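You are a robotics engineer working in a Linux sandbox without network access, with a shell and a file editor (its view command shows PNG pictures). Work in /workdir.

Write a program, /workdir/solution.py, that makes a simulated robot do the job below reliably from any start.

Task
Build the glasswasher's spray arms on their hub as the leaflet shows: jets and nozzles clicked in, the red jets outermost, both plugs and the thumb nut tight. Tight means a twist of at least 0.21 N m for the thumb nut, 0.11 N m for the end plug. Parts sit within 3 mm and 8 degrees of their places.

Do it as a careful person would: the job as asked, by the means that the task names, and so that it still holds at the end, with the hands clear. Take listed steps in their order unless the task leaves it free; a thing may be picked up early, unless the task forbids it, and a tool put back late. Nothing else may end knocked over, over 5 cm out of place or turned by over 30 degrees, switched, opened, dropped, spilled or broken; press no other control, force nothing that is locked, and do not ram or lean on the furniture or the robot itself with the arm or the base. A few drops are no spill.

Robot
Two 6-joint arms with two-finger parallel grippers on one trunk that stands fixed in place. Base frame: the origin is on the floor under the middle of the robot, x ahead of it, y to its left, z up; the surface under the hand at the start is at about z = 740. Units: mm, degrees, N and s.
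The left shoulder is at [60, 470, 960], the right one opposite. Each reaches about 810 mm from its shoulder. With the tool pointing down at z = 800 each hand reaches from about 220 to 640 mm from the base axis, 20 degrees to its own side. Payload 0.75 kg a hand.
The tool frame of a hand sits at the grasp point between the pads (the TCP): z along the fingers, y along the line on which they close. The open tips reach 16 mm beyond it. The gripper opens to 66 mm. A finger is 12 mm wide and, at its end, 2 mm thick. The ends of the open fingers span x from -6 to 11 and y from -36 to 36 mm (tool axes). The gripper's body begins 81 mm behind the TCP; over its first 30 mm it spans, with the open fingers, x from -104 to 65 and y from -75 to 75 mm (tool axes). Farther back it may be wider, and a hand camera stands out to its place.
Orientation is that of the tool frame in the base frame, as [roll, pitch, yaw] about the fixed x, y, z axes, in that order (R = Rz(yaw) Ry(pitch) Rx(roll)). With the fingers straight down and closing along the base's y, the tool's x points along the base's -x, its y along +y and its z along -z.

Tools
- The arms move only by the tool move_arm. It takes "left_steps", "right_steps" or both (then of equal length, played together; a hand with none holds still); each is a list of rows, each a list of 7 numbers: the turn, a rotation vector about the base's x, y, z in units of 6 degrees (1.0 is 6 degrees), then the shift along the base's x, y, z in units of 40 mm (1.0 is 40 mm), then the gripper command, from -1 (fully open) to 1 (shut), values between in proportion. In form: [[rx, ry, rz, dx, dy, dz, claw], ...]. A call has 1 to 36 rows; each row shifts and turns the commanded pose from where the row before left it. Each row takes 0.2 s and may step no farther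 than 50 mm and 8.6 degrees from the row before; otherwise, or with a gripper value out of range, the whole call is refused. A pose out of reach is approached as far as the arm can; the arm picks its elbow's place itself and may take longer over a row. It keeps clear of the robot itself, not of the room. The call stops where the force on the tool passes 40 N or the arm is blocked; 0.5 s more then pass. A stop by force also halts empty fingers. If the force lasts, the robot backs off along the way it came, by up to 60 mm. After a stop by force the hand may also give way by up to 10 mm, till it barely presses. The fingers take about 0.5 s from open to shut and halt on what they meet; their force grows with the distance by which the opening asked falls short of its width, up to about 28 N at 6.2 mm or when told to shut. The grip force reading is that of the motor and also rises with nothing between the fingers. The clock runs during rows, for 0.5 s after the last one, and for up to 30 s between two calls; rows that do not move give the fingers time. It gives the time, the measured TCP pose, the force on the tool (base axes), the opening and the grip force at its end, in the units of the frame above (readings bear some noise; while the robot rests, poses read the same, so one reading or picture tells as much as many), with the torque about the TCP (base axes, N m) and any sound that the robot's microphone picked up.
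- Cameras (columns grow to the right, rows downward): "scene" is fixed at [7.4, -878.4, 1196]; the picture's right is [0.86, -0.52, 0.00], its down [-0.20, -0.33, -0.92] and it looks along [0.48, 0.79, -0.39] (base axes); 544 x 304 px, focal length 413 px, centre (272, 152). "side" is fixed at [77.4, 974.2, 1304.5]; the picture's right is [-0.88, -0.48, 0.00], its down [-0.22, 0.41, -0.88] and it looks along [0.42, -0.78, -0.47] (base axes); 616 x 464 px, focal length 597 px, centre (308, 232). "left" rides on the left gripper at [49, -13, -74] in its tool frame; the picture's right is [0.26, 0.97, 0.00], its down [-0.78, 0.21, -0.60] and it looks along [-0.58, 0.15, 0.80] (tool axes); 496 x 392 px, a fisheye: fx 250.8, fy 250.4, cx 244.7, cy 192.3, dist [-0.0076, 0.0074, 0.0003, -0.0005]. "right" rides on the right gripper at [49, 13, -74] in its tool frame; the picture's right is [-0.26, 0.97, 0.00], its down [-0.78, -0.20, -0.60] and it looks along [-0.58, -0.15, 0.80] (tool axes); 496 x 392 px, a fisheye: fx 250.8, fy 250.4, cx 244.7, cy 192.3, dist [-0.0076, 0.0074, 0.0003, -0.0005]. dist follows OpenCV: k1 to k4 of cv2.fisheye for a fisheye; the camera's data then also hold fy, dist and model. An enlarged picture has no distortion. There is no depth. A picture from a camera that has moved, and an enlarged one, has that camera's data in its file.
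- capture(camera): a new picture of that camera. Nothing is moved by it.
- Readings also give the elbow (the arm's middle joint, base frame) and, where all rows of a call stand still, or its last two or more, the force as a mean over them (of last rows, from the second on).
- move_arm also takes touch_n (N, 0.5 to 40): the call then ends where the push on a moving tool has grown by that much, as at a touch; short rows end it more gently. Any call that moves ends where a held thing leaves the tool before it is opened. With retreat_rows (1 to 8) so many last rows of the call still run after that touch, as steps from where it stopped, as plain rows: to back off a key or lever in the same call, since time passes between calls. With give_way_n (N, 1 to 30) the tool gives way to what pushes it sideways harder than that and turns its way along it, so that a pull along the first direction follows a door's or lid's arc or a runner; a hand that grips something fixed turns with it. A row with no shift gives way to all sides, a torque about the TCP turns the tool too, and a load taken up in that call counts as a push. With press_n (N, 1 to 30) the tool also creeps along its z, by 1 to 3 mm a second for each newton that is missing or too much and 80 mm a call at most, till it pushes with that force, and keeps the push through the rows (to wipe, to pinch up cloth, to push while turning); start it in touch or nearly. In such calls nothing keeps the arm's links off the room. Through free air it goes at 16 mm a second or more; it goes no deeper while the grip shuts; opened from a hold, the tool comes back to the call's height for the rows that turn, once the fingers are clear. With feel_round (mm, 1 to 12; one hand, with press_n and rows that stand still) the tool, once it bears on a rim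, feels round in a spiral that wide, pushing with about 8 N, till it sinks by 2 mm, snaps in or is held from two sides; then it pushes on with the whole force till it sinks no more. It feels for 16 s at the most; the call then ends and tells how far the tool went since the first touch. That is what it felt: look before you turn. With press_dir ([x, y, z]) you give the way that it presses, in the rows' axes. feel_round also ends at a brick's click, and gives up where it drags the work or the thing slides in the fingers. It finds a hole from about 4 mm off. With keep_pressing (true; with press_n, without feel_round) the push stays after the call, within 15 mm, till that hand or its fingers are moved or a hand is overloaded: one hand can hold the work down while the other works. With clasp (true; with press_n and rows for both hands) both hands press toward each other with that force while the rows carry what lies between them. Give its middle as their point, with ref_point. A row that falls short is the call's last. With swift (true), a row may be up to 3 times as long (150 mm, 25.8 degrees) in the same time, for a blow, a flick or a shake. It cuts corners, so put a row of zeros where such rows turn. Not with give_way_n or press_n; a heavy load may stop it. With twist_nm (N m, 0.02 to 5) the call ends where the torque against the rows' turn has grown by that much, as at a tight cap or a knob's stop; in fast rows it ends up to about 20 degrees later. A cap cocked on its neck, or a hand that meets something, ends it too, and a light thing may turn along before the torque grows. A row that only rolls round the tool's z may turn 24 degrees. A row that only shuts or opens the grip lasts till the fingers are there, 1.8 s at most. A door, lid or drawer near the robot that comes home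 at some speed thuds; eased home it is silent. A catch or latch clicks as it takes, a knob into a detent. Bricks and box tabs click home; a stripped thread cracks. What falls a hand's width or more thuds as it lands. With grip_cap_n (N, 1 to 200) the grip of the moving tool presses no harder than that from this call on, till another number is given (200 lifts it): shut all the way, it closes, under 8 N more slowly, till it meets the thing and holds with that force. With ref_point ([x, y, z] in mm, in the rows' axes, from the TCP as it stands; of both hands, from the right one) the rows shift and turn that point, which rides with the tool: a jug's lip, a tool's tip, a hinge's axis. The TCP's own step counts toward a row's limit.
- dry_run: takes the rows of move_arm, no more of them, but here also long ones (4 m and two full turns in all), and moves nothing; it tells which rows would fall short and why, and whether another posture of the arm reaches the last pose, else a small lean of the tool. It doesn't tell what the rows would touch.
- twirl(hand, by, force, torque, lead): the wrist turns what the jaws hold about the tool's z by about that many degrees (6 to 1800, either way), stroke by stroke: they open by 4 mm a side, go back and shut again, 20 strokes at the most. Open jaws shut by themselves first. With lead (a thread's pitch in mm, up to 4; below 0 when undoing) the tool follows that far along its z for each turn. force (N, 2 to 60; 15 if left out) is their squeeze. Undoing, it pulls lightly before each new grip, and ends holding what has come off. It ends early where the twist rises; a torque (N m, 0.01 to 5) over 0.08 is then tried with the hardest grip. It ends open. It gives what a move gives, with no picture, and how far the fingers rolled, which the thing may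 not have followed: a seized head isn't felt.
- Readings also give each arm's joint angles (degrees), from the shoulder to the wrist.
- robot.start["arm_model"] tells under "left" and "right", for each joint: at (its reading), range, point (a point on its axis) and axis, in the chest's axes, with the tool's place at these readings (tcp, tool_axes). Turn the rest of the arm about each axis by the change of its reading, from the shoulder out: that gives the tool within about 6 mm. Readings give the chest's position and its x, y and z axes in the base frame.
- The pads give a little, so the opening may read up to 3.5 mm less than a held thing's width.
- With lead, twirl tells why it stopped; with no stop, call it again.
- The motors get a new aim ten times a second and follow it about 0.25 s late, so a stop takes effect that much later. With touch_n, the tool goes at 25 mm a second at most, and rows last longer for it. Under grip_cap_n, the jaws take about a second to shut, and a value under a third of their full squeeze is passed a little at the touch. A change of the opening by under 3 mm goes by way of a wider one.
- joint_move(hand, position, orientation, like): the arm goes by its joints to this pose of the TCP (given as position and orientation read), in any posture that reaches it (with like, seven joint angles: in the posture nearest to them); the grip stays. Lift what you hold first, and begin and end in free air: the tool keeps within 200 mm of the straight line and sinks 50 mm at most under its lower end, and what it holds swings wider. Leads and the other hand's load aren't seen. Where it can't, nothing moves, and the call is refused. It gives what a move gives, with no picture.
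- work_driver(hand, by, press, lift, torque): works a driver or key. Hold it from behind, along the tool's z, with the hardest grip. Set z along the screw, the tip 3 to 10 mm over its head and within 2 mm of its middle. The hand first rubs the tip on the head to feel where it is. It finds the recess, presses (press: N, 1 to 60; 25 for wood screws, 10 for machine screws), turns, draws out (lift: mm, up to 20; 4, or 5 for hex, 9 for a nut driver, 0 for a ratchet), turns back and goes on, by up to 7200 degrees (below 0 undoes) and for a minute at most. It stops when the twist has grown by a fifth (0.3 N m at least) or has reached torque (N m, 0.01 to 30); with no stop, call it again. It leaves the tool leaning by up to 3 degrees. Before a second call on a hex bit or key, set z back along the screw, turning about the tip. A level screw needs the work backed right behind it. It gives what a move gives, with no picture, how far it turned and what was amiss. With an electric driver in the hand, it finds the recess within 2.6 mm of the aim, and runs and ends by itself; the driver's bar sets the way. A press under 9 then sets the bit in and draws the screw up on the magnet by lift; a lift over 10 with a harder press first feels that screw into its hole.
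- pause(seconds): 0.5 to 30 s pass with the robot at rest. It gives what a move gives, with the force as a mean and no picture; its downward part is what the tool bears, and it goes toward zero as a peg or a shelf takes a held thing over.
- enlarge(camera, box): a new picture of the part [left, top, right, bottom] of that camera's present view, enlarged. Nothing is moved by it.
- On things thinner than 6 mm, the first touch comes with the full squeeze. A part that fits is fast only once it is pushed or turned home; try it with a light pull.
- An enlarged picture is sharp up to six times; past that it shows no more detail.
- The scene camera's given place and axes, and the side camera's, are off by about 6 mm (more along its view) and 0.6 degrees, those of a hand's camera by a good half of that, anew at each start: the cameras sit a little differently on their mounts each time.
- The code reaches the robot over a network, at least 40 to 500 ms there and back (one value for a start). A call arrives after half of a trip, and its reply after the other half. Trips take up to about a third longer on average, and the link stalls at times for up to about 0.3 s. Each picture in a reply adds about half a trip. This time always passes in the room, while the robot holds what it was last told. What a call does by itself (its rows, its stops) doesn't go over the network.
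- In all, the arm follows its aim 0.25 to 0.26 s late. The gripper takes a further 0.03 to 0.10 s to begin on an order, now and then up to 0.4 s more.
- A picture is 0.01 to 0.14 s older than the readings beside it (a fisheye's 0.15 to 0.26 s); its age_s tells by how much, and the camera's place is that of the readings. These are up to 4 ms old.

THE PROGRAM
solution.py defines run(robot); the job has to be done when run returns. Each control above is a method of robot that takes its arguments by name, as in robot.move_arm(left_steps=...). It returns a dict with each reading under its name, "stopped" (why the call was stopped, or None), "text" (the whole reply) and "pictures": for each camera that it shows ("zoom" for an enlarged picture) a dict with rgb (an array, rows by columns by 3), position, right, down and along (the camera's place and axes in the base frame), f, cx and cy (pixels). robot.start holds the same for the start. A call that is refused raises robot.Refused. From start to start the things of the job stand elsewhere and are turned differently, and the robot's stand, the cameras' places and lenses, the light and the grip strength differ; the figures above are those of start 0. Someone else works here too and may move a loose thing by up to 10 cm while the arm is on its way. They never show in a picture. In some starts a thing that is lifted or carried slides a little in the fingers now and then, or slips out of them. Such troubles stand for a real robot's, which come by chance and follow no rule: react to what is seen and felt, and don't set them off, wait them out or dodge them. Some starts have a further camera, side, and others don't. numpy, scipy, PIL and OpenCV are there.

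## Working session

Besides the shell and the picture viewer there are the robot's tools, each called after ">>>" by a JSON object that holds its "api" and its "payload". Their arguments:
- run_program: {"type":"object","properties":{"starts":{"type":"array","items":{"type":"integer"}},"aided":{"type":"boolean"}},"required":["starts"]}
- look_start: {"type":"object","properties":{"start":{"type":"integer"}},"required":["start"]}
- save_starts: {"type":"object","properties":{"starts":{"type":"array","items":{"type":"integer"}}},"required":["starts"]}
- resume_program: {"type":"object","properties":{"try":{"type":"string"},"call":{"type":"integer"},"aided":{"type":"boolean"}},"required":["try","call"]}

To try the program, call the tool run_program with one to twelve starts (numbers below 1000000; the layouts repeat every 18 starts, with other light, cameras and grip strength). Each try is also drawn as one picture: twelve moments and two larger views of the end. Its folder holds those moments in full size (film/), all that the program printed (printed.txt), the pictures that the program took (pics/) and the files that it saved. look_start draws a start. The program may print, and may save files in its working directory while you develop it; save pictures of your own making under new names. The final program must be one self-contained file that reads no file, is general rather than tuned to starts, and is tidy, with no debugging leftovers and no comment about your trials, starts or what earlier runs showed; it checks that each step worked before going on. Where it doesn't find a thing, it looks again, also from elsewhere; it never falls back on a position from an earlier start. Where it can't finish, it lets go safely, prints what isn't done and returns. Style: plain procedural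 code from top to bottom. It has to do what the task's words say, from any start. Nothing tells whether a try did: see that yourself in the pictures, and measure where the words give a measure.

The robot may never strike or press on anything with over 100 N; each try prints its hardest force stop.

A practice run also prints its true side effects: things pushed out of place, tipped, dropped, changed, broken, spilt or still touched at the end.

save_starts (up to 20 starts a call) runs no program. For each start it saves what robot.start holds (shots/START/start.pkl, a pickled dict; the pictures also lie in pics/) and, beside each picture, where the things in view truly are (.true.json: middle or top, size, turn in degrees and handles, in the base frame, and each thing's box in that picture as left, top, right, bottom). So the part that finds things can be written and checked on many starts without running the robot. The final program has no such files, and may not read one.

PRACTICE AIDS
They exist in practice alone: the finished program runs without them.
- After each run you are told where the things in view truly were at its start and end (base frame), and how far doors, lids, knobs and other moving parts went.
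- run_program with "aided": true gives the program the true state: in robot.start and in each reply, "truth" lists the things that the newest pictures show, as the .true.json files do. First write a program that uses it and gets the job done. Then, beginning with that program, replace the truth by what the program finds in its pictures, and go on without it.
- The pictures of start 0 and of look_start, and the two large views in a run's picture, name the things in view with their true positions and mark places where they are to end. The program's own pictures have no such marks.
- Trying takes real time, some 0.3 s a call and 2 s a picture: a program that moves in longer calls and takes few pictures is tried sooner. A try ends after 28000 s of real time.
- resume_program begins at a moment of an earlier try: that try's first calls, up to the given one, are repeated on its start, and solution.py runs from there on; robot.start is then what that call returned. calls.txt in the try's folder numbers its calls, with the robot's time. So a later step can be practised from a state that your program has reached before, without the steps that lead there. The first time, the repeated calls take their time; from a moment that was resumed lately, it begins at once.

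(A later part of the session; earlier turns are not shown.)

```bash
cd /workdir; cat dev/src/e_find.py dev/src/f_plan.py dev/src/i_hub.py
```

```text
# ---------------------------------------------------------------- finding things from above

CELL, MAP_CORNER, MAP_SIZE = 2.0, np.array([210.0, -900.0]), (320, 900)


def map_points(height):
    cells = grid(np.arange(MAP_SIZE[0]), np.arange(MAP_SIZE[1]))
    return np.c_[MAP_CORNER + CELL * cells, np.full(len(cells), height)].reshape(MAP_SIZE + (3,))


def balance_colours(views):
    """Takes the colour of the steel table in each camera as its grey."""
    points = grid(np.arange(320, 740, 10), np.arange(-450, 450, 10), [TABLE])
    for hand in world.hands:
        seen = [(view, project(view, points)) for view in views if view.hand is hand]
        colours = np.vstack([sample(view.rgb, pixels)[sample(usable(view), pixels) == 255] for view, pixels in seen])
        low, high = np.percentile(colours[:, 1], [45, 70])
        hand.grey = np.median(colours[(colours[:, 1] >= low) & (colours[:, 1] <= high)], 0).astype(np.float32)


def colour_share(hand, rgb, hue):
    """How much each pixel has of a part's colour, from 0 to 1."""
    tone, depth, light = cv2.split(cv2.cvtColor(rgb.astype(np.float32) / hand.grey, cv2.COLOR_RGB2HSV))
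    if hue == "black":
        return np.clip((0.75 - light) / 0.4, 0, 1) * np.clip((0.45 - depth) / 0.15, 0, 1)
    off = np.abs((tone - hue + 180) % 360 - 180) / (1 if hue < 90 else 2.5)
    return np.clip((13 - off) / 6, 0, 1) * np.clip((depth - 0.27) / 0.2, 0, 1) * np.clip((light - 0.1) / 0.15, 0, 1)


def clear_of_work(view):
    """The usable part of a picture without the small parts up on the work, which would seem to lie on the table."""
    mask = usable(view).copy()
    for seat in map(seat_of, range(WASH_ARM, min(len(world.fitted) + 1, len(STEPS)))):
        line = middle_of(seat) - view.place
        if seat.shape.small and unit(line) @ view.axes[:, 2] > 0.3:
            radius = 1.2 * view.lens.focal[0] * (np.hypot(seat.shape.spread, seat.shape.middle) + 6) / norm(line)
            cv2.circle(mask, tuple(project(view, middle_of(seat)).round().astype(int).tolist()), int(radius), 0, -1)
    return mask


def top_view(views, height, hues=()):
    """The mean edges and colours of the views, as they fall on a level plane."""
    points, total = map_points(height)[::4, ::4], np.full(MAP_SIZE, 0.05, np.float32)
    sums = {key: np.zeros(MAP_SIZE, np.complex64 if key == "edges" else np.float32) for key in ("edges",) + tuple(hues)}
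    for view in views:
        line = points - view.place
        coarse = np.dstack([project(view, points), (250 / norm(line)) ** 2 * np.abs(unit(line)[..., 2]) ** 2
                            * (line @ view.axes[:, 2] > 0)]).astype(np.float32)
        fine = cv2.warpAffine(coarse, np.array([[4.0, 0, 0], [0, 4, 0]]), MAP_SIZE[::-1], borderMode=cv2.BORDER_REPLICATE)
        pixels = np.ascontiguousarray(fine[..., :2])
        clear = cv2.remap(clear_of_work(view), pixels, None, cv2.INTER_NEAREST)
        weight = fine[..., 2] * (cv2.erode(clear, np.ones((3, 3))) > 0)
        rgb = cv2.remap(cv2.GaussianBlur(view.rgb, (0, 0), 0.6), pixels, None, cv2.INTER_LINEAR)
        field = edge_field(brightness(rgb), 0.025)
        sums["edges"] += weight * (-field[..., 0] + 1j * field[..., 1])
        for hue in hues:
            sums[hue] += weight * colour_share(view.hand, rgb, hue)
        total += weight
    return {key: value / total for key, value in sums.items()}


def peaks(score, apart, count):
    """Values and cells of the highest peaks that lie so many mm apart."""
    score, found = score.copy(), []
    for _ in range(count):
        row, column = np.unravel_index(score.argmax(), score.shape)
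        found.append((float(score[row, column]), (row, column)))
        cv2.circle(score, (int(column), int(row)), int(apart / CELL), -9, -1)
    return found


def match_outline(kind, edges, height, yaws, barred):
    """The score and pose of the best match of a shape whose top edges lie on the plane of the edge map."""
    solid = SHAPES[kind].solids[0]
    level = 8.3 if kind == "scrap screen" else solid.edges[:, 2].max()
    outline = solid.edges[(np.abs(solid.edges[:, 2] - level) < 0.1) & (solid.edges[:, 0] < 200)]
    spectrum = fft2(cv2.GaussianBlur(edges.real, (0, 0), 0.8) + 1j * cv2.GaussianBlur(edges.imag, (0, 0), 0.8))
    best = (-np.inf,)
    for yaw in yaws:
        cells, tangents = outline[:, :3] @ about(2, yaw).T / CELL, outline[:, 3:] @ about(2, yaw).T
        pattern = np.zeros(MAP_SIZE, np.complex64)
        np.add.at(pattern, tuple(cells[:, :2].round().astype(int).T), -(tangents[:, 0] + 1j * tangents[:, 1]) ** 2)
        best = max(best, peaks(ifft2(spectrum * fft2(pattern).conj()).real / len(outline) - barred, 0, 1)[0] + (yaw,))
    score, cell, yaw = best
    return score, new_thing(kind, np.r_[MAP_CORNER + CELL * np.array(cell), height - level], about(2, yaw))


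def best_views(views, point, count):
    """The views that show a point free of the fingers and from nearest."""
    around = point + grid([-25, 0, 25], [-25, 0, 25], [0])
    worth = [np.mean(sample(usable(view), project(view, around)) == 255) ** 2 / norm(point - view.place)
             * (unit(point - view.place) @ view.axes[:, 2] > 0.5) for view in views]
    return [views[i] for i in np.argsort(worth)[::-1][:count]]


def covered(things, margin):
    """The cells of the map that lie within a margin of the things."""
    points, mask = map_points(0), np.zeros(MAP_SIZE, bool)
    for thing in things:
        near = norm(points[..., :2] - thing.place[:2]) < thing.shape.reach + margin + 20
        mask[near] |= plan_distance(thing, points[near]) < margin
    return mask


def find_leaflet(points):
    """The leaning board that holds most of the features behind the parts."""
    points, best = points[(points[:, 0] > 650) & (points[:, 0] < 1000) & (points[:, 2] > TABLE + 15)], (0,)
    for yaw in np.arange(-30, 30, 0.5):
        axes = about(2, yaw) @ about(1, -60)
        counts, limits = np.histogram(points @ axes[:, 2], np.arange(-700, 100, 4))
        best = max(best, (counts.max(), yaw, limits[counts.argmax()] + 2))
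    axes = about(2, best[1]) @ about(1, -60)
    across = np.percentile((points @ axes[:, 1])[np.abs(points @ axes[:, 2] - best[2]) < 4], [1, 99]).mean()
    foot = axes @ [0, across, best[2]]
    return new_thing("leaflet", foot + axes[:, 0] * ((TABLE - foot[2]) / axes[2, 0] + 150), axes)


def find_outline(kind, maps, heights, yaws, barred, views, trays):
    """The best match of a flat-topped thing outside the barred cells, fitted to the views."""
    score, thing = max((match_outline(kind, maps[height]["edges"], height, yaws, barred) for height in heights),
                       key=lambda match: match[0])
    log("outline", kind, score, thing.place)  #DBG
    if kind != "table":
        thing.place[2] = floor_height(thing.place, trays)
        thing = fit(thing, best_views(views, middle_of(thing), 4), [2, 2, 1, 0, 0, 1], tries=150)
    return thing if score > 0.27 else None


def colour_spots(kind, colours, barred, count):
    """Patches of a part's colour and size, as upright parts."""
    shape = SHAPES[kind]
    distance = norm(grid(np.arange(-20, 21), np.arange(-20, 21))).reshape(41, 41) * CELL - shape.spread
    inner, outer = distance < 0, (distance > 5) & (distance < 12)
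    score = cv2.filter2D(colours[shape.hue], -1, inner / inner.sum() - outer / outer.sum()) - barred
    spots = peaks(score, 2 * shape.spread - 2, count + 1)
    log("spots", kind, np.array([value for value, _ in spots]) * 10, [MAP_CORNER + CELL * np.array(cell) for _, cell in spots[-2:]])  #DBG
    places = [MAP_CORNER + CELL * np.array(cell) for value, cell in spots[:count] if value > 0.15]
    return [new_thing(kind, np.r_[place, floor_height(place, world.trays + [world.hub])]) for place in places]


def top_views(views):
    hues = {shape.hue for shape in SHAPES.values()} - {None}
    return {height: top_view(views, height, hues if height == 757 else ()) for height in (740, 751, 757, 763, 770)}


def find_fixtures(views, maps):
    """Notes the table, the trays and the rack, and returns the hub; None if one of them isn't seen."""
    trays, square, nowhere = [], np.arange(-15, 15.1, 1), np.zeros(MAP_SIZE, bool)
    table = find_outline("table", maps, [740], square / 3, nowhere, views, trays)
    for kind in ("mat tray", "steel tray", "rack"):
        trays.append(find_outline(kind, maps, [751], square, ~covered(trays[-1:], 0) if kind == "rack" else nowhere, views, trays))
        if not (table and trays[-1]):
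            return None
    world.table, world.trays = table, trays
    yaws, barred = np.arange(0, 180, 2), covered(trays, 30)
    if world.hub:
        yaws = bearing(world.hub.axes[:, 0]) + np.arange(-44, 45, 2)
        barred |= norm((map_points(0) - world.hub.place)[..., :2]) > 130
    return find_outline("hub", maps, [751], yaws, barred, views, trays)


def find_parts(views, maps, wanted):
    """The loose parts on the table, as many of each kind as the list names."""
    parts, off_table = [], ~covered([world.table], 12) | (distance_to(world.leaflet, map_points(757)) < 0)
    off_table |= covered([handle_of(world.hub)], 8)
    for kind in ("wash arm", "rinse arm", "scrap screen", "thumb nut", "spacer sleeve", "thrust washer", "red jet",
                 "blue jet", "nozzle", "bearing ring", "end plug"):
        if kind not in wanted:
            continue
        doubted = sum(0.15 * covered([spot], 6) for spot in world.missed if spot.kind == kind and not is_aloft(spot))
        shape, barred = SHAPES[kind], (off_table | covered(parts, 5)) + doubted * SHAPES[kind].small
        if shape.hue is None:
            heights = {"wash arm": [763, 770], "rinse arm": [757, 763], "scrap screen": [751]}.get(kind, [751, 757, 763])
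            yaws = [0] if shape.round else np.arange(0, 180, 1.5)
            parts += filter(None, [find_outline(kind, maps, heights, yaws, barred, views, world.trays)])
        else:
            unlikely = 0.3 * covered(world.trays[:1] + [world.hub], 3) * (shape.hue == "black")
            parts += colour_spots(kind, maps[757], barred + unlikely, wanted.count(kind))
    return parts


# ---------------------------------------------------------------- keeping clear

BODY_BALLS = np.array([(x, y, -96, 16) for x in (-22, -2, 16) for y in range(-60, 61, 24)]
                      + [(x, y, z, 18) for x, z in ((47, -88), (50, -115)) for y in (-24, 0, 24)]
                      + [(-88, 0, -114, 24), (-55, 0, -130, 24), (-25, 0, -125, 24), (0, 0, -145, 42), (0, 0, -200, 42)], float)


def hand_balls(opening):
    """Balls (x, y, z, radius in the tool's axes) that fill the gripper."""
    balls, table = [], np.array(FINGER)[::-1]
    for z in (15.6, 10, 2, -9, -24, -42, -62):
        back, front, inner, outer = (np.interp(z, table[:, 0], column) for column in table.T[1:])
        radius = (outer - inner) / 2
        balls += [(x, side * (opening / 2 + inner + radius), z, radius) for side in (-1, 1)
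                  for x in np.linspace(back + radius, front - radius, 3)]
    return np.vstack([balls, BODY_BALLS])


def thing_balls(shape):
    """Balls, in its own axes, that cover a thing."""
    points = grid(np.linspace(-1, 1, 2 * int(shape.blocks[:, 0].max() / 20) + 1),
                  np.linspace(-1, 1, 2 * int(shape.blocks[:, 1].max() / 20) + 1))
    radius = min(shape.blocks[:, 1].max(), 15)
    points = points * (shape.blocks[:, :2].max(0) - radius)
    return np.c_[points, np.full((len(points), 2), [min(shape.middle, radius - 2), radius])]


def points_of(thing):
    """Middles and radii of the balls that cover a thing where it is."""
    balls = thing_balls(thing.shape)
    return thing.place + balls[:, :3] @ thing.axes.T, balls[:, 3]


def obstacles(*without):
    return [thing for thing in world.room + world.trays + [world.hub] + world.loose + list(world.fitted.values())
            if not any(thing is other for other in without)]


def clearance(hand, joints, balls, things, far=40.0):
    """The least gap between the things and the forearm or the tool's balls, at each row of joint angles."""
    places, axes = pose_of(hand, joints)
    elbows, wrists = elbow_and_wrist(hand, joints)
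    forearm = wrists[:, None] + np.array([[0.2], [0.4], [0.6]]) * (elbows - wrists)[:, None]
    points = np.hstack([places[:, None] + balls[:, :3] @ inverse(axes), forearm]).reshape(-1, 3)
    radii, gaps = np.tile(np.r_[balls[:, 3], [40] * 3], len(joints)), np.full(len(points), far)
    x, y, bottom = points[:, 0].copy(), points[:, 1].copy(), points[:, 2] - radii - far
    for thing in things:
        span, top = thing.shape.reach + far + radii, thing.place[2] + thing.shape.height
        top = top if thing.axes[2, 2] > 0.999 else top + thing.shape.reach
        near = np.flatnonzero((bottom < top) & (np.abs(x - thing.place[0]) < span) & (np.abs(y - thing.place[1]) < span))
        gaps[near] = np.minimum(gaps[near], distance_to(thing, points[near]) - radii[near])
    return gaps.reshape(len(joints), -1).min(1)


def carried_balls(hand):
    balls = hand_balls(hand.opening if hand.held is None else hand.span)
    if hand.held is None:
        return balls
    own = thing_balls(hand.held.shape)
    return np.vstack([balls, np.c_[hand.hold[0] + own[:, :3] @ hand.hold[1].T, own[:, 3]]])


def route(hand, goal):
    """A short path of joint angles to the goal that rises over, or draws back from, whatever is in the way."""
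    start = true_joints(hand)
    length = path_lengths(hand, np.linspace(start, goal, 12))[-1]
    count = int(np.clip(length / 18, 3, 70))
    nodes = grid(np.arange(count), np.arange(20), np.arange(3))
    joints = (start + nodes[:, :1] / (count - 1) * (goal - start) + nodes[:, 1:2] * [0, -1.8, 0, 0, 1.8, 0]
              + nodes[:, 2:] * [0, -7.0, 14, 0, -7, 0])
    joints[:, 4] = np.clip(joints[:, 4], min(start[4], goal[4], 16), max(start[4], goal[4], 116))
    gaps = clearance(hand, joints, carried_balls(hand), obstacles(hand.held))
    toll = 1 + ((40 - gaps) / 13) ** 4 + 1e4 * (joint_margin(hand, joints) < -4)
    a, b = cKDTree(nodes).query_pairs(1.8, output_type="ndarray").T
    lengths = norm((nodes[a] - nodes[b]) * [length / count + 1, 15, 45]) * (toll[a] + toll[b])
    before = dijkstra(coo_matrix((lengths, (a, b)), shape=(len(nodes),) * 2), False, 0, True)[1]
    chain = [(count - 1) * 60]
    while chain[-1]:
        chain.append(before[chain[-1]])
    path = joints[chain[::-1]]
    padded = np.vstack([2 * path[0] - path[:0:-1], path, 2 * path[-1] - path[-2::-1]])
    if gaps[chain].min() < 8: log("route tight", gaps[chain[::-1]])  #DBG
    return gaussian_filter1d(padded, 1.0, axis=0)[len(path):2 * len(path) - 1]


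# ---------------------------------------------------------------- choosing grips

# A grip is (lean from the part's axis, extra height, azimuth about that axis, roll). Its style is what stays the same
# when the part is carried; a roll of 90 degrees holds a lying part by its ends.
STYLES = np.vstack([grid(np.arange(-172.5, 181, 7.5), [0, 3.5], [0], [0]), grid([0], [0, 1.5], [0], [-90, 90])])
GRIP_DEPTH, GAP, HOVER, SPARE_REACH = 4.5, 4.0, 42.0, 9.0


def is_endwise(grip):
    return np.abs(np.asarray(grip)[..., 3]) > 45


def grip_width(thing, grip):
    return thing.shape.height if is_endwise(grip) else thing.shape.width


def grip_pose(thing, grip):
    """The tool's pose on a thing; the tips stay above the foot of the band by which it is held."""
    lean, extra, azimuth, roll = np.moveaxis(np.asarray(grip, float), -1, 0)
    low, high = thing.shape.band
    low += np.maximum(1.5 + (thing.shape.width / 2 + GAP) * np.abs(np.sin(np.radians(roll))), high - low - 14)
    cosine, sine = np.cos(np.radians(lean)), np.abs(np.sin(np.radians(lean)))
    height = np.where(cosine > 0, np.minimum(low + GRIP_DEPTH * cosine + 5 * sine + extra, max(high, 8) + 2 * cosine),
                      np.minimum(low + 5, thing.shape.height - 2 + GRIP_DEPTH * cosine - 5 * sine) - extra)
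    height, depth = np.where(is_endwise(grip), thing.shape.middle, height), GRIP_DEPTH - extra * is_endwise(grip)
    axes = thing.axes @ tool_axes(azimuth, lean, roll)
    return thing.place + height[..., None] * thing.axes[:, 2] - apply(axes, FINGERTIP - depth[..., None] * UP), axes


def pose_costs(hand, places, axes, opening, things, rise=15.0):
    """What each pose of the tool costs: awkward postures, narrow room and poses that failed before cost more.

    Up on the work the arm has to keep some reach to spare, for corrections.
    """
    joints, tilt = joints_of(hand, places, axes), tilt_of(-axes[..., 2])
    before = joints_of(hand, places - HOVER * axes[..., 2], axes)
    spare = SPARE_REACH * (places[:, 2:] > TABLE + 75) * unit(elbow_and_wrist(hand, joints)[1] - hand.shoulder)
    margin = np.min([joint_margin(hand, joints_of(hand, places + shift, axes)) for shift in (spare, rise * UP)], 0)
    margin = np.minimum(margin, joint_margin(hand, joints))
    good = (margin > 1.5) & (joint_margin(hand, before) > -3) & (tilt < 63)
    costs = np.full(len(places), np.inf)
    if good.any():
        balls = hand_balls(min(66, opening))
        balls[:, 3] += np.interp(balls[:, 2], [-90, 0, 10], [4, -1, -2])
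        room = np.minimum(clearance(hand, joints[good], balls, things, 15),
                          clearance(hand, before[good], hand_balls(min(66, opening + 22)), things, 15))
        costs[good] = 8 * np.exp(-room) + 0.5 * np.exp(-room / 6)
    for place, failed in hand.failures:
        costs += 2.0 * (norm(places - place) < 35) * ((axes * failed).sum((1, 2)) > 2.75)
    return (costs + (tilt / 45) ** 4 + 0.5 * (axes[:, 2, 0] > 0.1) + 3 * np.exp(-np.maximum(margin, 0) / 5)
            + (joints[:, 3] / 200) ** 2 + (joints[:, 5] / 200) ** 2)


def grip_costs(hand, thing, grips, things, gap=GAP, rise=15.0):
    shallow = grips[:, 1] * (0.25 if thing.shape.height < 10 else 0.03)
    shallow = shallow + (np.maximum(np.abs(grips[:, 0]) - 35, 0) / 10) ** 2 * (thing.shape.stem > 0 and is_aloft(thing))
    return (pose_costs(hand, *grip_pose(thing, grips), grip_width(thing, grips[0]) + 2 * gap, things, rise)
            + ((grips[:, 0] - 10) / 90) ** 2 + shallow + (wrap(grips[:, 3], 90) / 10) ** 2 + is_endwise(grips))


def best_grips(thing, things, gap=GAP, may_roll=False):
    """By hand and style, the cost of the best grip on a thing in this pose, and that grip."""
    may_roll = may_roll and (not thing.shape.round or abs(thing.axes[2, 2]) < 0.5)
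    turns = grid([0], [0], np.arange(0, 360, 12 if thing.shape.round else 180), np.arange(-12, 13, 6) if may_roll else [0])
    grips = (STYLES[:, None] + turns).reshape(-1, 4)
    likely = tilt_of(-grip_pose(thing, grips)[1][..., 2]) < 63
    costs = np.full((len(world.hands), len(grips)), np.inf)
    for own, hand in zip(costs, world.hands):
        for group in filter(np.any, (likely & is_endwise(grips), likely & ~is_endwise(grips))):
            own[group] = grip_costs(hand, thing, grips[group], things, gap)
    costs = costs.reshape(len(world.hands), len(STYLES), -1)
    return Record(costs=costs.min(2), grips=grips[np.arange(len(STYLES)) * len(turns) + costs.argmin(2)])


# ---------------------------------------------------------------- a site for the hub

def keep_out(site):
    """The areas that have to be free for sliding the hub to a site and for building on it there."""
    way = np.linspace(world.hub.place, site, int(norm(site - world.hub.place) / 25) + 2)
    return ([new_thing("round the plate", place, world.hub.axes) for place in way]
            + [new_thing(kind, site, world.hub.axes) for kind in ("under the wash arm", "under the rinse arm")])


def in_the_way(areas):
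    """The loose parts that reach into the areas; the parts that go on before the arms may lie under these."""
    early = [kind for kind, *_ in STEPS[:WASH_ARM + 1]]
    return [part for part in world.loose if intrudes(part, areas[:-2] if part.kind in early else areas)]


def site_costs(sites):
    """How awkward it is to build at each site; the plugs and the nut need a hand nearly straight above them."""
    def reach(offsets):
        points = sites[:, None] + np.array(offsets) @ world.hub.axes.T
        return np.min([norm((points - hand.shoulder)[..., :2]) for hand in world.hands], 0).max(1)

    way = np.linspace(world.hub.place, sites, 6)
    rim = way[:, :, None] + edge_of(rectangle(200, 140), 0, 20)[:, :3] @ world.hub.axes.T
    gaps, shift = np.min([plan_distance(tray, rim).min(2) for tray in world.trays], 0), norm(sites - world.hub.place)
    free = ((gaps[-1] > 18) & (gaps > np.minimum(gaps[0] - 1, 18)).all(0) & (plan_distance(world.table, rim[-1]).max(1) < -12)
            & (sites[:, 0] - np.abs(world.hub.axes[0, :2] * [162, 129]).max() > 225))
    screws, nozzles = np.maximum(reach([(162, 0, 0), (-162, 0, 0)]), reach([(0, 0, 0)]) + 8), reach([(0, 115, 0), (0, -115, 0)])
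    return (np.where(free | (shift < 1), 0, np.inf) + (np.maximum(screws - 570, 0) / 22) ** 2
            + (np.maximum(nozzles - 620, 0) / 30) ** 2 + shift / 400 + 1.0 * (shift > 1)
            + np.min([swing_strain(hand, sites) for hand in world.hands], 0) / 2)


def building_cost(site):
    """What it costs to clear the site and to put the screen and both arms on there; thought through, not done."""
    hub, loose, areas = world.hub, world.loose, keep_out(site)
    cost = 0.6 * len(in_the_way(areas))
    world.loose = [posed(part, part.place, part.axes) for part in loose if not part.shape.small]
    for part in in_the_way(areas):
        leg = plan_way(part, None, areas)
        cost += leg.cost + 1
        move_to(part, leg.goal or part)
    cost += min(plan_hub_slide(site).cost, 15) / 3 if norm(site - hub.place) > 1 else 0
    world.hub = posed(hub, site, hub.axes)
    for step in (0, WASH_ARM, RINSE_ARM):
        cost += sum(min(plan_way(part, seat_of(step), keep_out(site)).cost, 60) / 1.5 for part in loose_for(step))
        world.loose = [part for part in world.loose if part.kind != STEPS[step][0]]
        world.fitted[step] = seat_of(step)
    world.hub, world.loose, world.fitted = hub, loose, {}
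    return cost


def choose_site():
    """The place for the hub where building costs least, with the cost of getting it there."""
    sites = np.vstack([world.hub.place, grid(np.arange(320, 600, 10), np.arange(-450, 451, 10), [world.hub.place[2]])])
    costs, best = site_costs(sites), (np.inf, world.hub.place)
    for _ in range(40):
        index = costs.argmin()
        if costs[index] + 3 >= best[0]:
            break
        best = min(best, (costs[index] + building_cost(sites[index]), sites[index]), key=lambda option: option[0])
        costs[(norm(sites - sites[index]) < 35) & (np.arange(len(sites)) > 0)], costs[index] = np.inf, np.inf
    log("site", best, site_costs(best[1][None]))  #DBG
    return best[1]


def plan_hub_slide(site):
    """The slide to the site, or as far toward it as one grip serves."""
    legs = [(plan_slide(world.hub, world.hub.place + share * (site - world.hub.place)), share) for share in (1, 0.75, 0.5, 0.25)]
    return min(legs, key=lambda option: option[0].cost - 12 * option[1])[0]
```

```bash
cd /workdir; cat dev/src/c_fit.py; cat dev/ld.py; ls -t dev/*.py | head -5
```

```text
# ---------------------------------------------------------------- solids

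def circle(radius, x=0.0, y=0.0, count=32):
    return [x, y] + radius * heading(np.arange(count) * 360 / count)[:, :2]


def rectangle(length, width, corner=0.01):
    arcs = [heading(np.linspace(start, start + 90, 5))[:, :2] * corner
            + np.sign(heading(start + 45)[:2]) * [length / 2 - corner, width / 2 - corner] for start in range(0, 360, 90)]
    return np.vstack(arcs)


def edge_of(outline, height, step):
    """Evenly spaced points and their tangents along a closed outline at a height."""
    loop = np.vstack([outline, outline[:1]])
    lengths = np.r_[0, np.cumsum(norm(np.diff(loop, axis=0)) + 1e-9)]
    count = max(20, int(lengths[-1] / step))
    at = (np.arange(count) + 0.5) * lengths[-1] / count
    points = np.c_[along(loop, lengths, at), np.full(count, height)]
    ahead = along(loop, lengths, at + 0.45 * min(2, at[0])) - along(loop, lengths, at - 0.45 * min(2, at[0]))
    return np.hstack([points, unit(np.c_[ahead, np.zeros(count)])])


def section(outlines, cell):
    """A raster of the area inside the first outline and outside the others."""
    corner = outlines[0].min(0) - 2 * cell
    raster = np.zeros(((outlines[0].max(0) - corner) / cell + 3).astype(int)[::-1], np.uint8)
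    cv2.fillPoly(raster, [np.round((outline - corner) / cell * 16).astype(np.int32) for outline in outlines], 1, shift=4)
    return Record(raster=cv2.erode(raster, np.ones((3, 3))), corner=corner, cell=cell)


def lathe(profile, marks=(), step=2.5, smooth=()):
    """A solid of revolution from its (radius, height) outline; marks are further circles on its surface."""
    profile = np.array(profile, float)
    circles = [point for i, point in enumerate(profile) if point[0] > 0 and i not in smooth] + list(marks)
    walls = [(a, b) for a, b in zip(profile[:-1], profile[1:]) if b[1] - a[1] > 1.5 and min(a[0], b[0]) > 0]
    return Record(round=True, walls=walls, step=step, section=section([profile - [0.5, 0] * (profile[:, :1] == 0)], 0.15),
                  edges=np.vstack([edge_of(circle(radius, count=96), height, step) for radius, height in circles]))


def veil(profile):
    """A solid of revolution that shows no edges and only hides things, under a sheet too thin for that."""
    return Record(round=True, walls=[], section=section([profile], 0.15), edges=np.zeros((0, 6)))


def prism(outline, low, high, holes=(), step=4.0, foot=True):
    """An upright solid with holes that open at its top."""
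    edges = [edge_of(outline, high, step)] + [edge_of(hole, high, step / 2) for hole in holes]
    return Record(round=False, walls=[], low=low, high=high, section=section([outline], 0.3),
                  edges=np.vstack(edges + [edge_of(outline, low, 2 * step)] * foot))


def inside(solid, points):
    flat = np.stack([norm(points[..., :2]), points[..., 2]], -1) if solid.round else points[..., :2]
    cut = solid.section
    cells = np.clip(np.round((flat - cut.corner) / cut.cell).astype(int), 0, np.array(cut.raster.shape[::-1]) - 1)
    filled = cut.raster[cells[..., 1], cells[..., 0]] > 0
    return filled if solid.round else filled & (points[..., 2] > solid.low + 0.1) & (points[..., 2] < solid.high - 0.1)


def outline_seen_from(solid, eye):
    """The solid's edges, and the lines along which its round walls turn away from the eye."""
    edges = [solid.edges]
    for (r0, z0), (r1, z1) in solid.walls:
        cosine = (r0 + (r1 - r0) / (z1 - z0) * (eye[2] - z0)) / (norm(eye[:2]) + 1e-9)
        share = np.linspace(0, 1, int((z1 - z0) / solid.step * 2) + 3)[1:-1, None]
        for side in (-1, 1) if abs(cosine) < 1 else ():
            out = heading(bearing(eye) + side * np.degrees(np.arccos(cosine)))
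            foot, line = r0 * out + z0 * UP, (r1 - r0) * out + (z1 - z0) * UP
            edges.append(np.hstack([foot + share * line, 0 * share + unit(line)]))
    return np.vstack(edges)


def hidden(points, eye, things):
    """Which points lie behind one of the things, as seen from the eye."""
    strides = np.r_[0.6, 1.2, 2, 3, 4.5, 6, 8, 10, 12.5, 15:40:3, 42:170:6]
    line = points[:, None] + strides[:, None] * unit(eye - points)[:, None]
    covered = np.zeros(len(points), bool)
    for thing in things:
        near = norm(line - thing.place) < thing.shape.reach
        local, filled = (line[near] - thing.place) @ thing.axes, np.zeros(near.shape, bool)
        filled[near] = np.any([inside(solid, local) for solid in thing.shape.solids], 0)
        covered |= filled.any(1)
    return covered


def sample(image, pixels):
    """Image values between pixels, for an array of pixels of any shape."""
    flat = pixels.reshape(-1, 2).astype(np.float32)
    padded = np.resize(flat, (len(flat) // 1000 + 1, 1000, 2))
    values = cv2.remap(image, padded, None, cv2.INTER_LINEAR, borderMode=cv2.BORDER_CONSTANT)
    return values.reshape((-1,) + image.shape[2:])[:len(flat)].reshape(pixels.shape[:-1] + image.shape[2:])


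def visible_edges(thing, view, things):
    """Edge points of the thing that none of the things hides, their pixels and the edges' normals in the picture."""
    eye = (view.place - thing.place) @ thing.axes
    edges = np.vstack([outline_seen_from(solid, eye) for solid in thing.shape.solids])
    points, tangents = thing.place + edges[:, :3] @ thing.axes.T, edges[:, 3:] @ thing.axes.T
    pixels = project(view, points)
    shown = (sample(usable(view), pixels) == 255) & ((points - view.place) @ view.axes[:, 2] > 20)
    shown[shown] = ~hidden(points[shown], view.place, things)
    ahead = unit(project(view, points[shown] + 0.1 * tangents[shown]) - pixels[shown])
    return points[shown], pixels[shown], ahead[:, ::-1] * [1, -1]


# ---------------------------------------------------------------- fitting shapes to pictures

def brightness(rgb):
    """Colours on a scale on which a change of light is about a shift."""
    return np.log(rgb.astype(np.float32) + 25)


def edge_field(image, faint):
    """Each pixel's edge strength from 0 to 1, as a vector at twice the angle of the edge's normal."""
    dx, dy = (cv2.Scharr(image, -1, *order, scale=1 / 32).reshape(image.shape[:2] + (-1,)) for order in ((1, 0), (0, 1)))
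    xx, yy, xy = (dx * dx).mean(2), (dy * dy).mean(2), (dx * dy).mean(2)
    return np.dstack([xx - yy, 2 * xy]) / (xx + yy + faint ** 2)[..., None]


def doubled(normals):
    return np.stack([normals[..., 0] ** 2 - normals[..., 1] ** 2, 2 * normals[..., 0] * normals[..., 1]], -1)


def usable(view):
    if not hasattr(view, "usable"):
        view.usable = clear_of_fingers(view, 0.9)
    return view.usable


def prepare(view):
    if not hasattr(view, "field"):
        view.smooth = cv2.GaussianBlur(brightness(view.rgb), (0, 0), 1.1 if view.lens.dist is None else 0.6)
        slope = cv2.Scharr(view.smooth, -1, 1, 0, scale=1 / 32)
        view.faint = max(0.003, 3.5 * float(np.median(np.abs(slope[usable(view) > 0])))) if usable(view).any() else 1.0
        view.field = edge_field(view.smooth, 2 * view.faint) * (usable(view) > 0)[..., None]


def moved(thing, change, frame, pivot):
    """The thing shifted along and turned about the frame's axes, by mm and degrees."""
    rotation = turn(frame @ change[3:])
    return Record(**{**vars(thing), "axes": rotation @ thing.axes,
                     "place": pivot + frame @ change[:3] + rotation @ (thing.place - pivot)})


def pixel_slopes(view, points, pixels, frame, pivot):
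    """How the pixels move with each of the six ways of moving."""
    steps = [np.broadcast_to(axis, points.shape) for axis in frame.T]
    steps += [np.cross(np.radians(axis), points - pivot) for axis in frame.T]
    return np.stack([(project(view, points + 0.05 * step) - pixels) / 0.05 for step in steps], -1)


def nearest_edges(view, pixels, normals, reach):
    """Distance along each normal to the most likely edge of the picture, and that edge's strength."""
    offsets = np.arange(-reach - 1, reach + 1.1, 0.5)
    line = pixels[:, None] + offsets[:, None] * normals[:, None]
    profile = sum(sample(view.smooth, line + side * normals[:, None, ::-1] * [1, -1]) for side in (-1.5, 0, 1.5)) / 3
    slope = np.sqrt(((profile[:, 2:] - profile[:, :-2]) ** 2).mean(2))
    before, here, after = slope[:, :-2], slope[:, 1:-1], slope[:, 2:]
    strength = here ** 2 / (here ** 2 + (1.5 * view.faint) ** 2) * ((here >= before) & (here > after))
    strength = strength * (sample(usable(view), line[:, 2:-2]) > 127)
    best = (strength * here ** 0.3 * np.exp(-(offsets[2:-2] / reach) ** 2)).argmax(1)[:, None]
    before, here, after, strength = (np.take_along_axis(a, best, 1)[:, 0] for a in (before, here, after, strength))
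    between = np.clip((before - after) / np.minimum(2 * (before - 2 * here + after), -1e-9), -0.5, 0.5)
    return offsets[2:-2][best[:, 0]] + 0.5 * between, strength


def fit(thing, views, spread, frame=np.eye(3), others=(), riders=(), tries=400):
    """The pose near the thing's, within the six spreads, whose edges lie best on those of the pictures.

    Others may hide it, riders move with it. Returns a copy of the thing; its support is the share of the
    edge points that found an edge.
    """
    spread, total = np.array(spread, float) + 1e-4, np.zeros(6)
    pivot, others, chance = thing.place + thing.shape.middle * thing.axes[:, 2], list(others), np.random.default_rng(0)
    for view in views:
        prepare(view)

    def look():
        group, seen = [moved(member, total, frame, pivot) for member in (thing, *riders)], []
        for view in views:
            points, pixels, normals = map(np.vstack, zip(*[visible_edges(member, view, group + others) for member in group]))
            if len(points) > 8:
                seen.append((view, pixels, normals, pixel_slopes(view, points, pixels, frame, pivot + frame @ total[:3])))
        return seen

    width = np.diag(spread)
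    for stage in range(7 if tries else 0):
        if stage in (0, 2, 4):
            seen, centre = look(), total.copy()
        guesses = total + np.vstack([np.zeros(6), chance.normal(size=(tries * (3 if stage == 0 else 1), 6)) @ width])
        score, count = np.zeros(len(guesses)), 1
        for view, pixels, normals, slopes in seen:
            stride = len(pixels) * len(seen) // 500 + 1
            pixels, normals, slopes = pixels[::stride], normals[::stride], slopes[::stride]
            blur = np.clip(0.2 * np.sqrt((((normals[:, None] @ slopes)[:, 0] @ width.T) ** 2).sum(1).mean()), 0.6, 6)
            field = cv2.GaussianBlur(view.field, (0, 0), blur) * max(1.0, blur / 2)
            at = pixels + np.einsum("nij,gj->gni", slopes, guesses - centre, optimize=True)
            score, count = score + np.einsum("gni,ni->g", sample(field, at), doubled(normals)), count + len(pixels)
        order = np.argsort(0.002 * ((guesses / spread) ** 2).sum(1) - score / count)
        total, elite = guesses[order[0]], guesses[order[:16]]
        width = np.linalg.cholesky((elite - total).T @ (elite - total) / 32 + 0.12 * width.T @ width).T
    support, count = 0.0, 0
    for reach in (4, 3, 2.5, 2):
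        seen = look()
        if not seen:
            break
        found = [nearest_edges(view, pixels, normals, reach) for view, pixels, normals, _ in seen]
        gaps, strength = (np.concatenate(column) for column in zip(*found))
        slopes, step = np.vstack([(normals[:, None] @ slopes)[:, 0] for *_, normals, slopes in seen]), np.zeros(6)
        for _ in range(5):
            weight = strength / (1 + ((gaps - slopes @ step) / (0.4 * reach)) ** 2) ** 2
            normal = slopes.T @ (weight[:, None] * slopes) / 4 + np.diag(spread ** -2.0)
            step = np.linalg.solve(normal, slopes.T @ (weight * gaps) / 4 - total / spread ** 2)
        total, count = total + step, len(gaps)
        support = float(np.mean(strength * np.exp(-((gaps - slopes @ step) / 1.5) ** 2)))
    result = moved(thing, total, frame, pivot)
    result.support, result.count = support, count
    debug_fit([moved(member, total, frame, pivot) for member in (thing, *riders)], views, others)  #DBG
    return result


# offline loader: exec sources, load a run
import sys,glob,os
sys.path.insert(0,'/workdir/dev'); from v import montage,write
for _f in sorted(glob.glob('/workdir/dev/src/[a-z]_*.py')): exec(compile(open(_f).read(),_f,'exec'))
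exec(open('/workdir/dev/src/dbg.py').read())
def log(*a): print(*[round(float(x),2) if isinstance(x,(float,np.floating)) else x for x in a])
def load(run):
    D=pickle.load(open(f'/workdir/runs/{run}/log.pkl','rb'))
    world.hands=[Record(**h,opening=66.,held=None,bias=np.zeros(6),failures=[],span=0.) for h in D['hands']]; world.reading={}
    V=[]
    for d in D['views']:
        v=Record(**d); v.hand=[h for h in world.hands if h.name==d['hand']][0]; v.rgb=cv2.imdecode(np.frombuffer(v.png,np.uint8),1) if 'png' in d else cv2.imread(f'/workdir/runs/{run}/views/{v.number}.png'); V.append(v)
    DBG.extra=D.get('extra')
    return V
def show(V,cols=4,name='o',scale=1):
    M=montage([getattr(v,'im',v.rgb) for v in V],cols,names=[v.number for v in V])
    write(f'/workdir/dev/{name}.png',cv2.resize(M,None,fx=scale,fy=scale,interpolation=cv2.INTER_AREA))
def draw(view,things,others=(),col=(255,0,255),scale=1):
    im=getattr(view,'im',view.rgb).copy()
    for t in things:
        p,u,n=visible_edges(t,view,[t]+list(others))
        for a in u: cv2.circle(im,tuple(np.round(a*16).astype(int)),14,col,-1,cv2.LINE_AA,4)
    view.im=im
def old(run,cal):
    "pictures of the early experiments as views"
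    load(cal); set_calibration(np.load(f'/workdir/runs/{cal}/cal.npy'),[]); V=[]
    for i,e in enumerate(pickle.load(open(f'/workdir/runs/{run}/log.pkl','rb'))['log']):
        p=e['pic']; h=min(world.hands,key=lambda h:norm(p['position']-e['read'][h.name+'_position']))
        axes=camera_axes(p)@h.given_mount[1].T
        v=Record(hand=h,rgb=p['rgb'],lens=lens_of(p),opening=e['read'][h.name+'_opening'],joints=joints_of(h,p['position']-axes@h.given_mount[0],axes),number=i,name=e['name'],truth=e['truth'],pic=p,read=e['read'])
        locate_view(v); V.append(v)
    return V
def survey_of(s):
    V=load(f'sv{s}'); set_calibration(np.load(f'/workdir/runs/sv{s}/cal.npy'),V); return V
def shape_fit(make,x0,views,sd,reaches=(14,10,7,5,4,3,2.5,2),others=lambda x:[]):
    "make(x)->list of things; GN on all parameters with nearest-sample correspondences"
    from scipy.spatial import cKDTree
    x=np.array(x0,float); sd=np.array(sd,float)
    for v in views: prepare(v)
    for reach in reaches:
        T=make(x); TT=[make(x+0.05*e) for e in np.eye(len(x))]; A=[];G=[];S=[]
        for v in views:
            for k,t in enumerate(T):
                p,u,n=visible_edges(t,v,T)
                if len(p)<5: continue
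                g,s=nearest_edges(v,u,n,reach); J=[]
                for T2 in TT:
                    t2=T2[k]; e=np.vstack([outline_seen_from(so,(v.place-t2.place)@t2.axes) for so in t2.shape.solids]); P=t2.place+e[:,:3]@t2.axes.T
                    d,i=cKDTree(P).query(p); tang=e[i,3:]@t2.axes.T; q=P[i]+tang*((p-P[i])*tang).sum(1)[:,None]
                    J.append(((project(v,q)-u)*n).sum(1)/0.05*(d<.3))
                A.append(np.array(J).T);G.append(g);S.append(s)
        A=np.vstack(A);G=np.concatenate(G);S=np.concatenate(S); st=np.zeros(len(x))
        for _ in range(6):
            w=S/(1+((G-A@st)/(0.4*reach))**2)**2; N=A.T@(w[:,None]*A)+np.diag(sd**-2.); st=np.linalg.solve(N,A.T@(w*G)-(x-x0)/sd**2)
        x=x+st
    return x,np.sqrt(np.diag(np.linalg.inv(N)))
def body(solids,place,axes=np.eye(3),reach=250,middle=10): return Record(shape=Record(solids=solids,reach=reach,middle=middle),place=np.array(place,float),axes=axes)
def truths(V):
    T=[]
    for v in V:
        for t in v.truth or []:
            if not any(t['name']==u['name'] and norm(np.subtract(t['centre'],u['centre']))<12 for u in T): T.append(t)
    return T
def state(run,tag):
    "views of a run with the world of a checkpoint"
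    V=load(run); d,_=pickle.load(open(f'/workdir/runs/{run}/cp_{tag}.pkl','rb')); vars(world).update(d)
    for t in world.loose+list(world.fitted.values())+[world.hub]: t.shape=SHAPES[t.kind]; t.turned=getattr(t,'turned',0.)
    for h in world.hands: h.failures=getattr(h,'failures',[])
    for v in V: v.hand=[h for h in world.hands if h.name==v.hand.name][0]
    return V
dev/ld.py
dev/t_scr.py
dev/lag.py
dev/st.py
dev/t_plug.py
```

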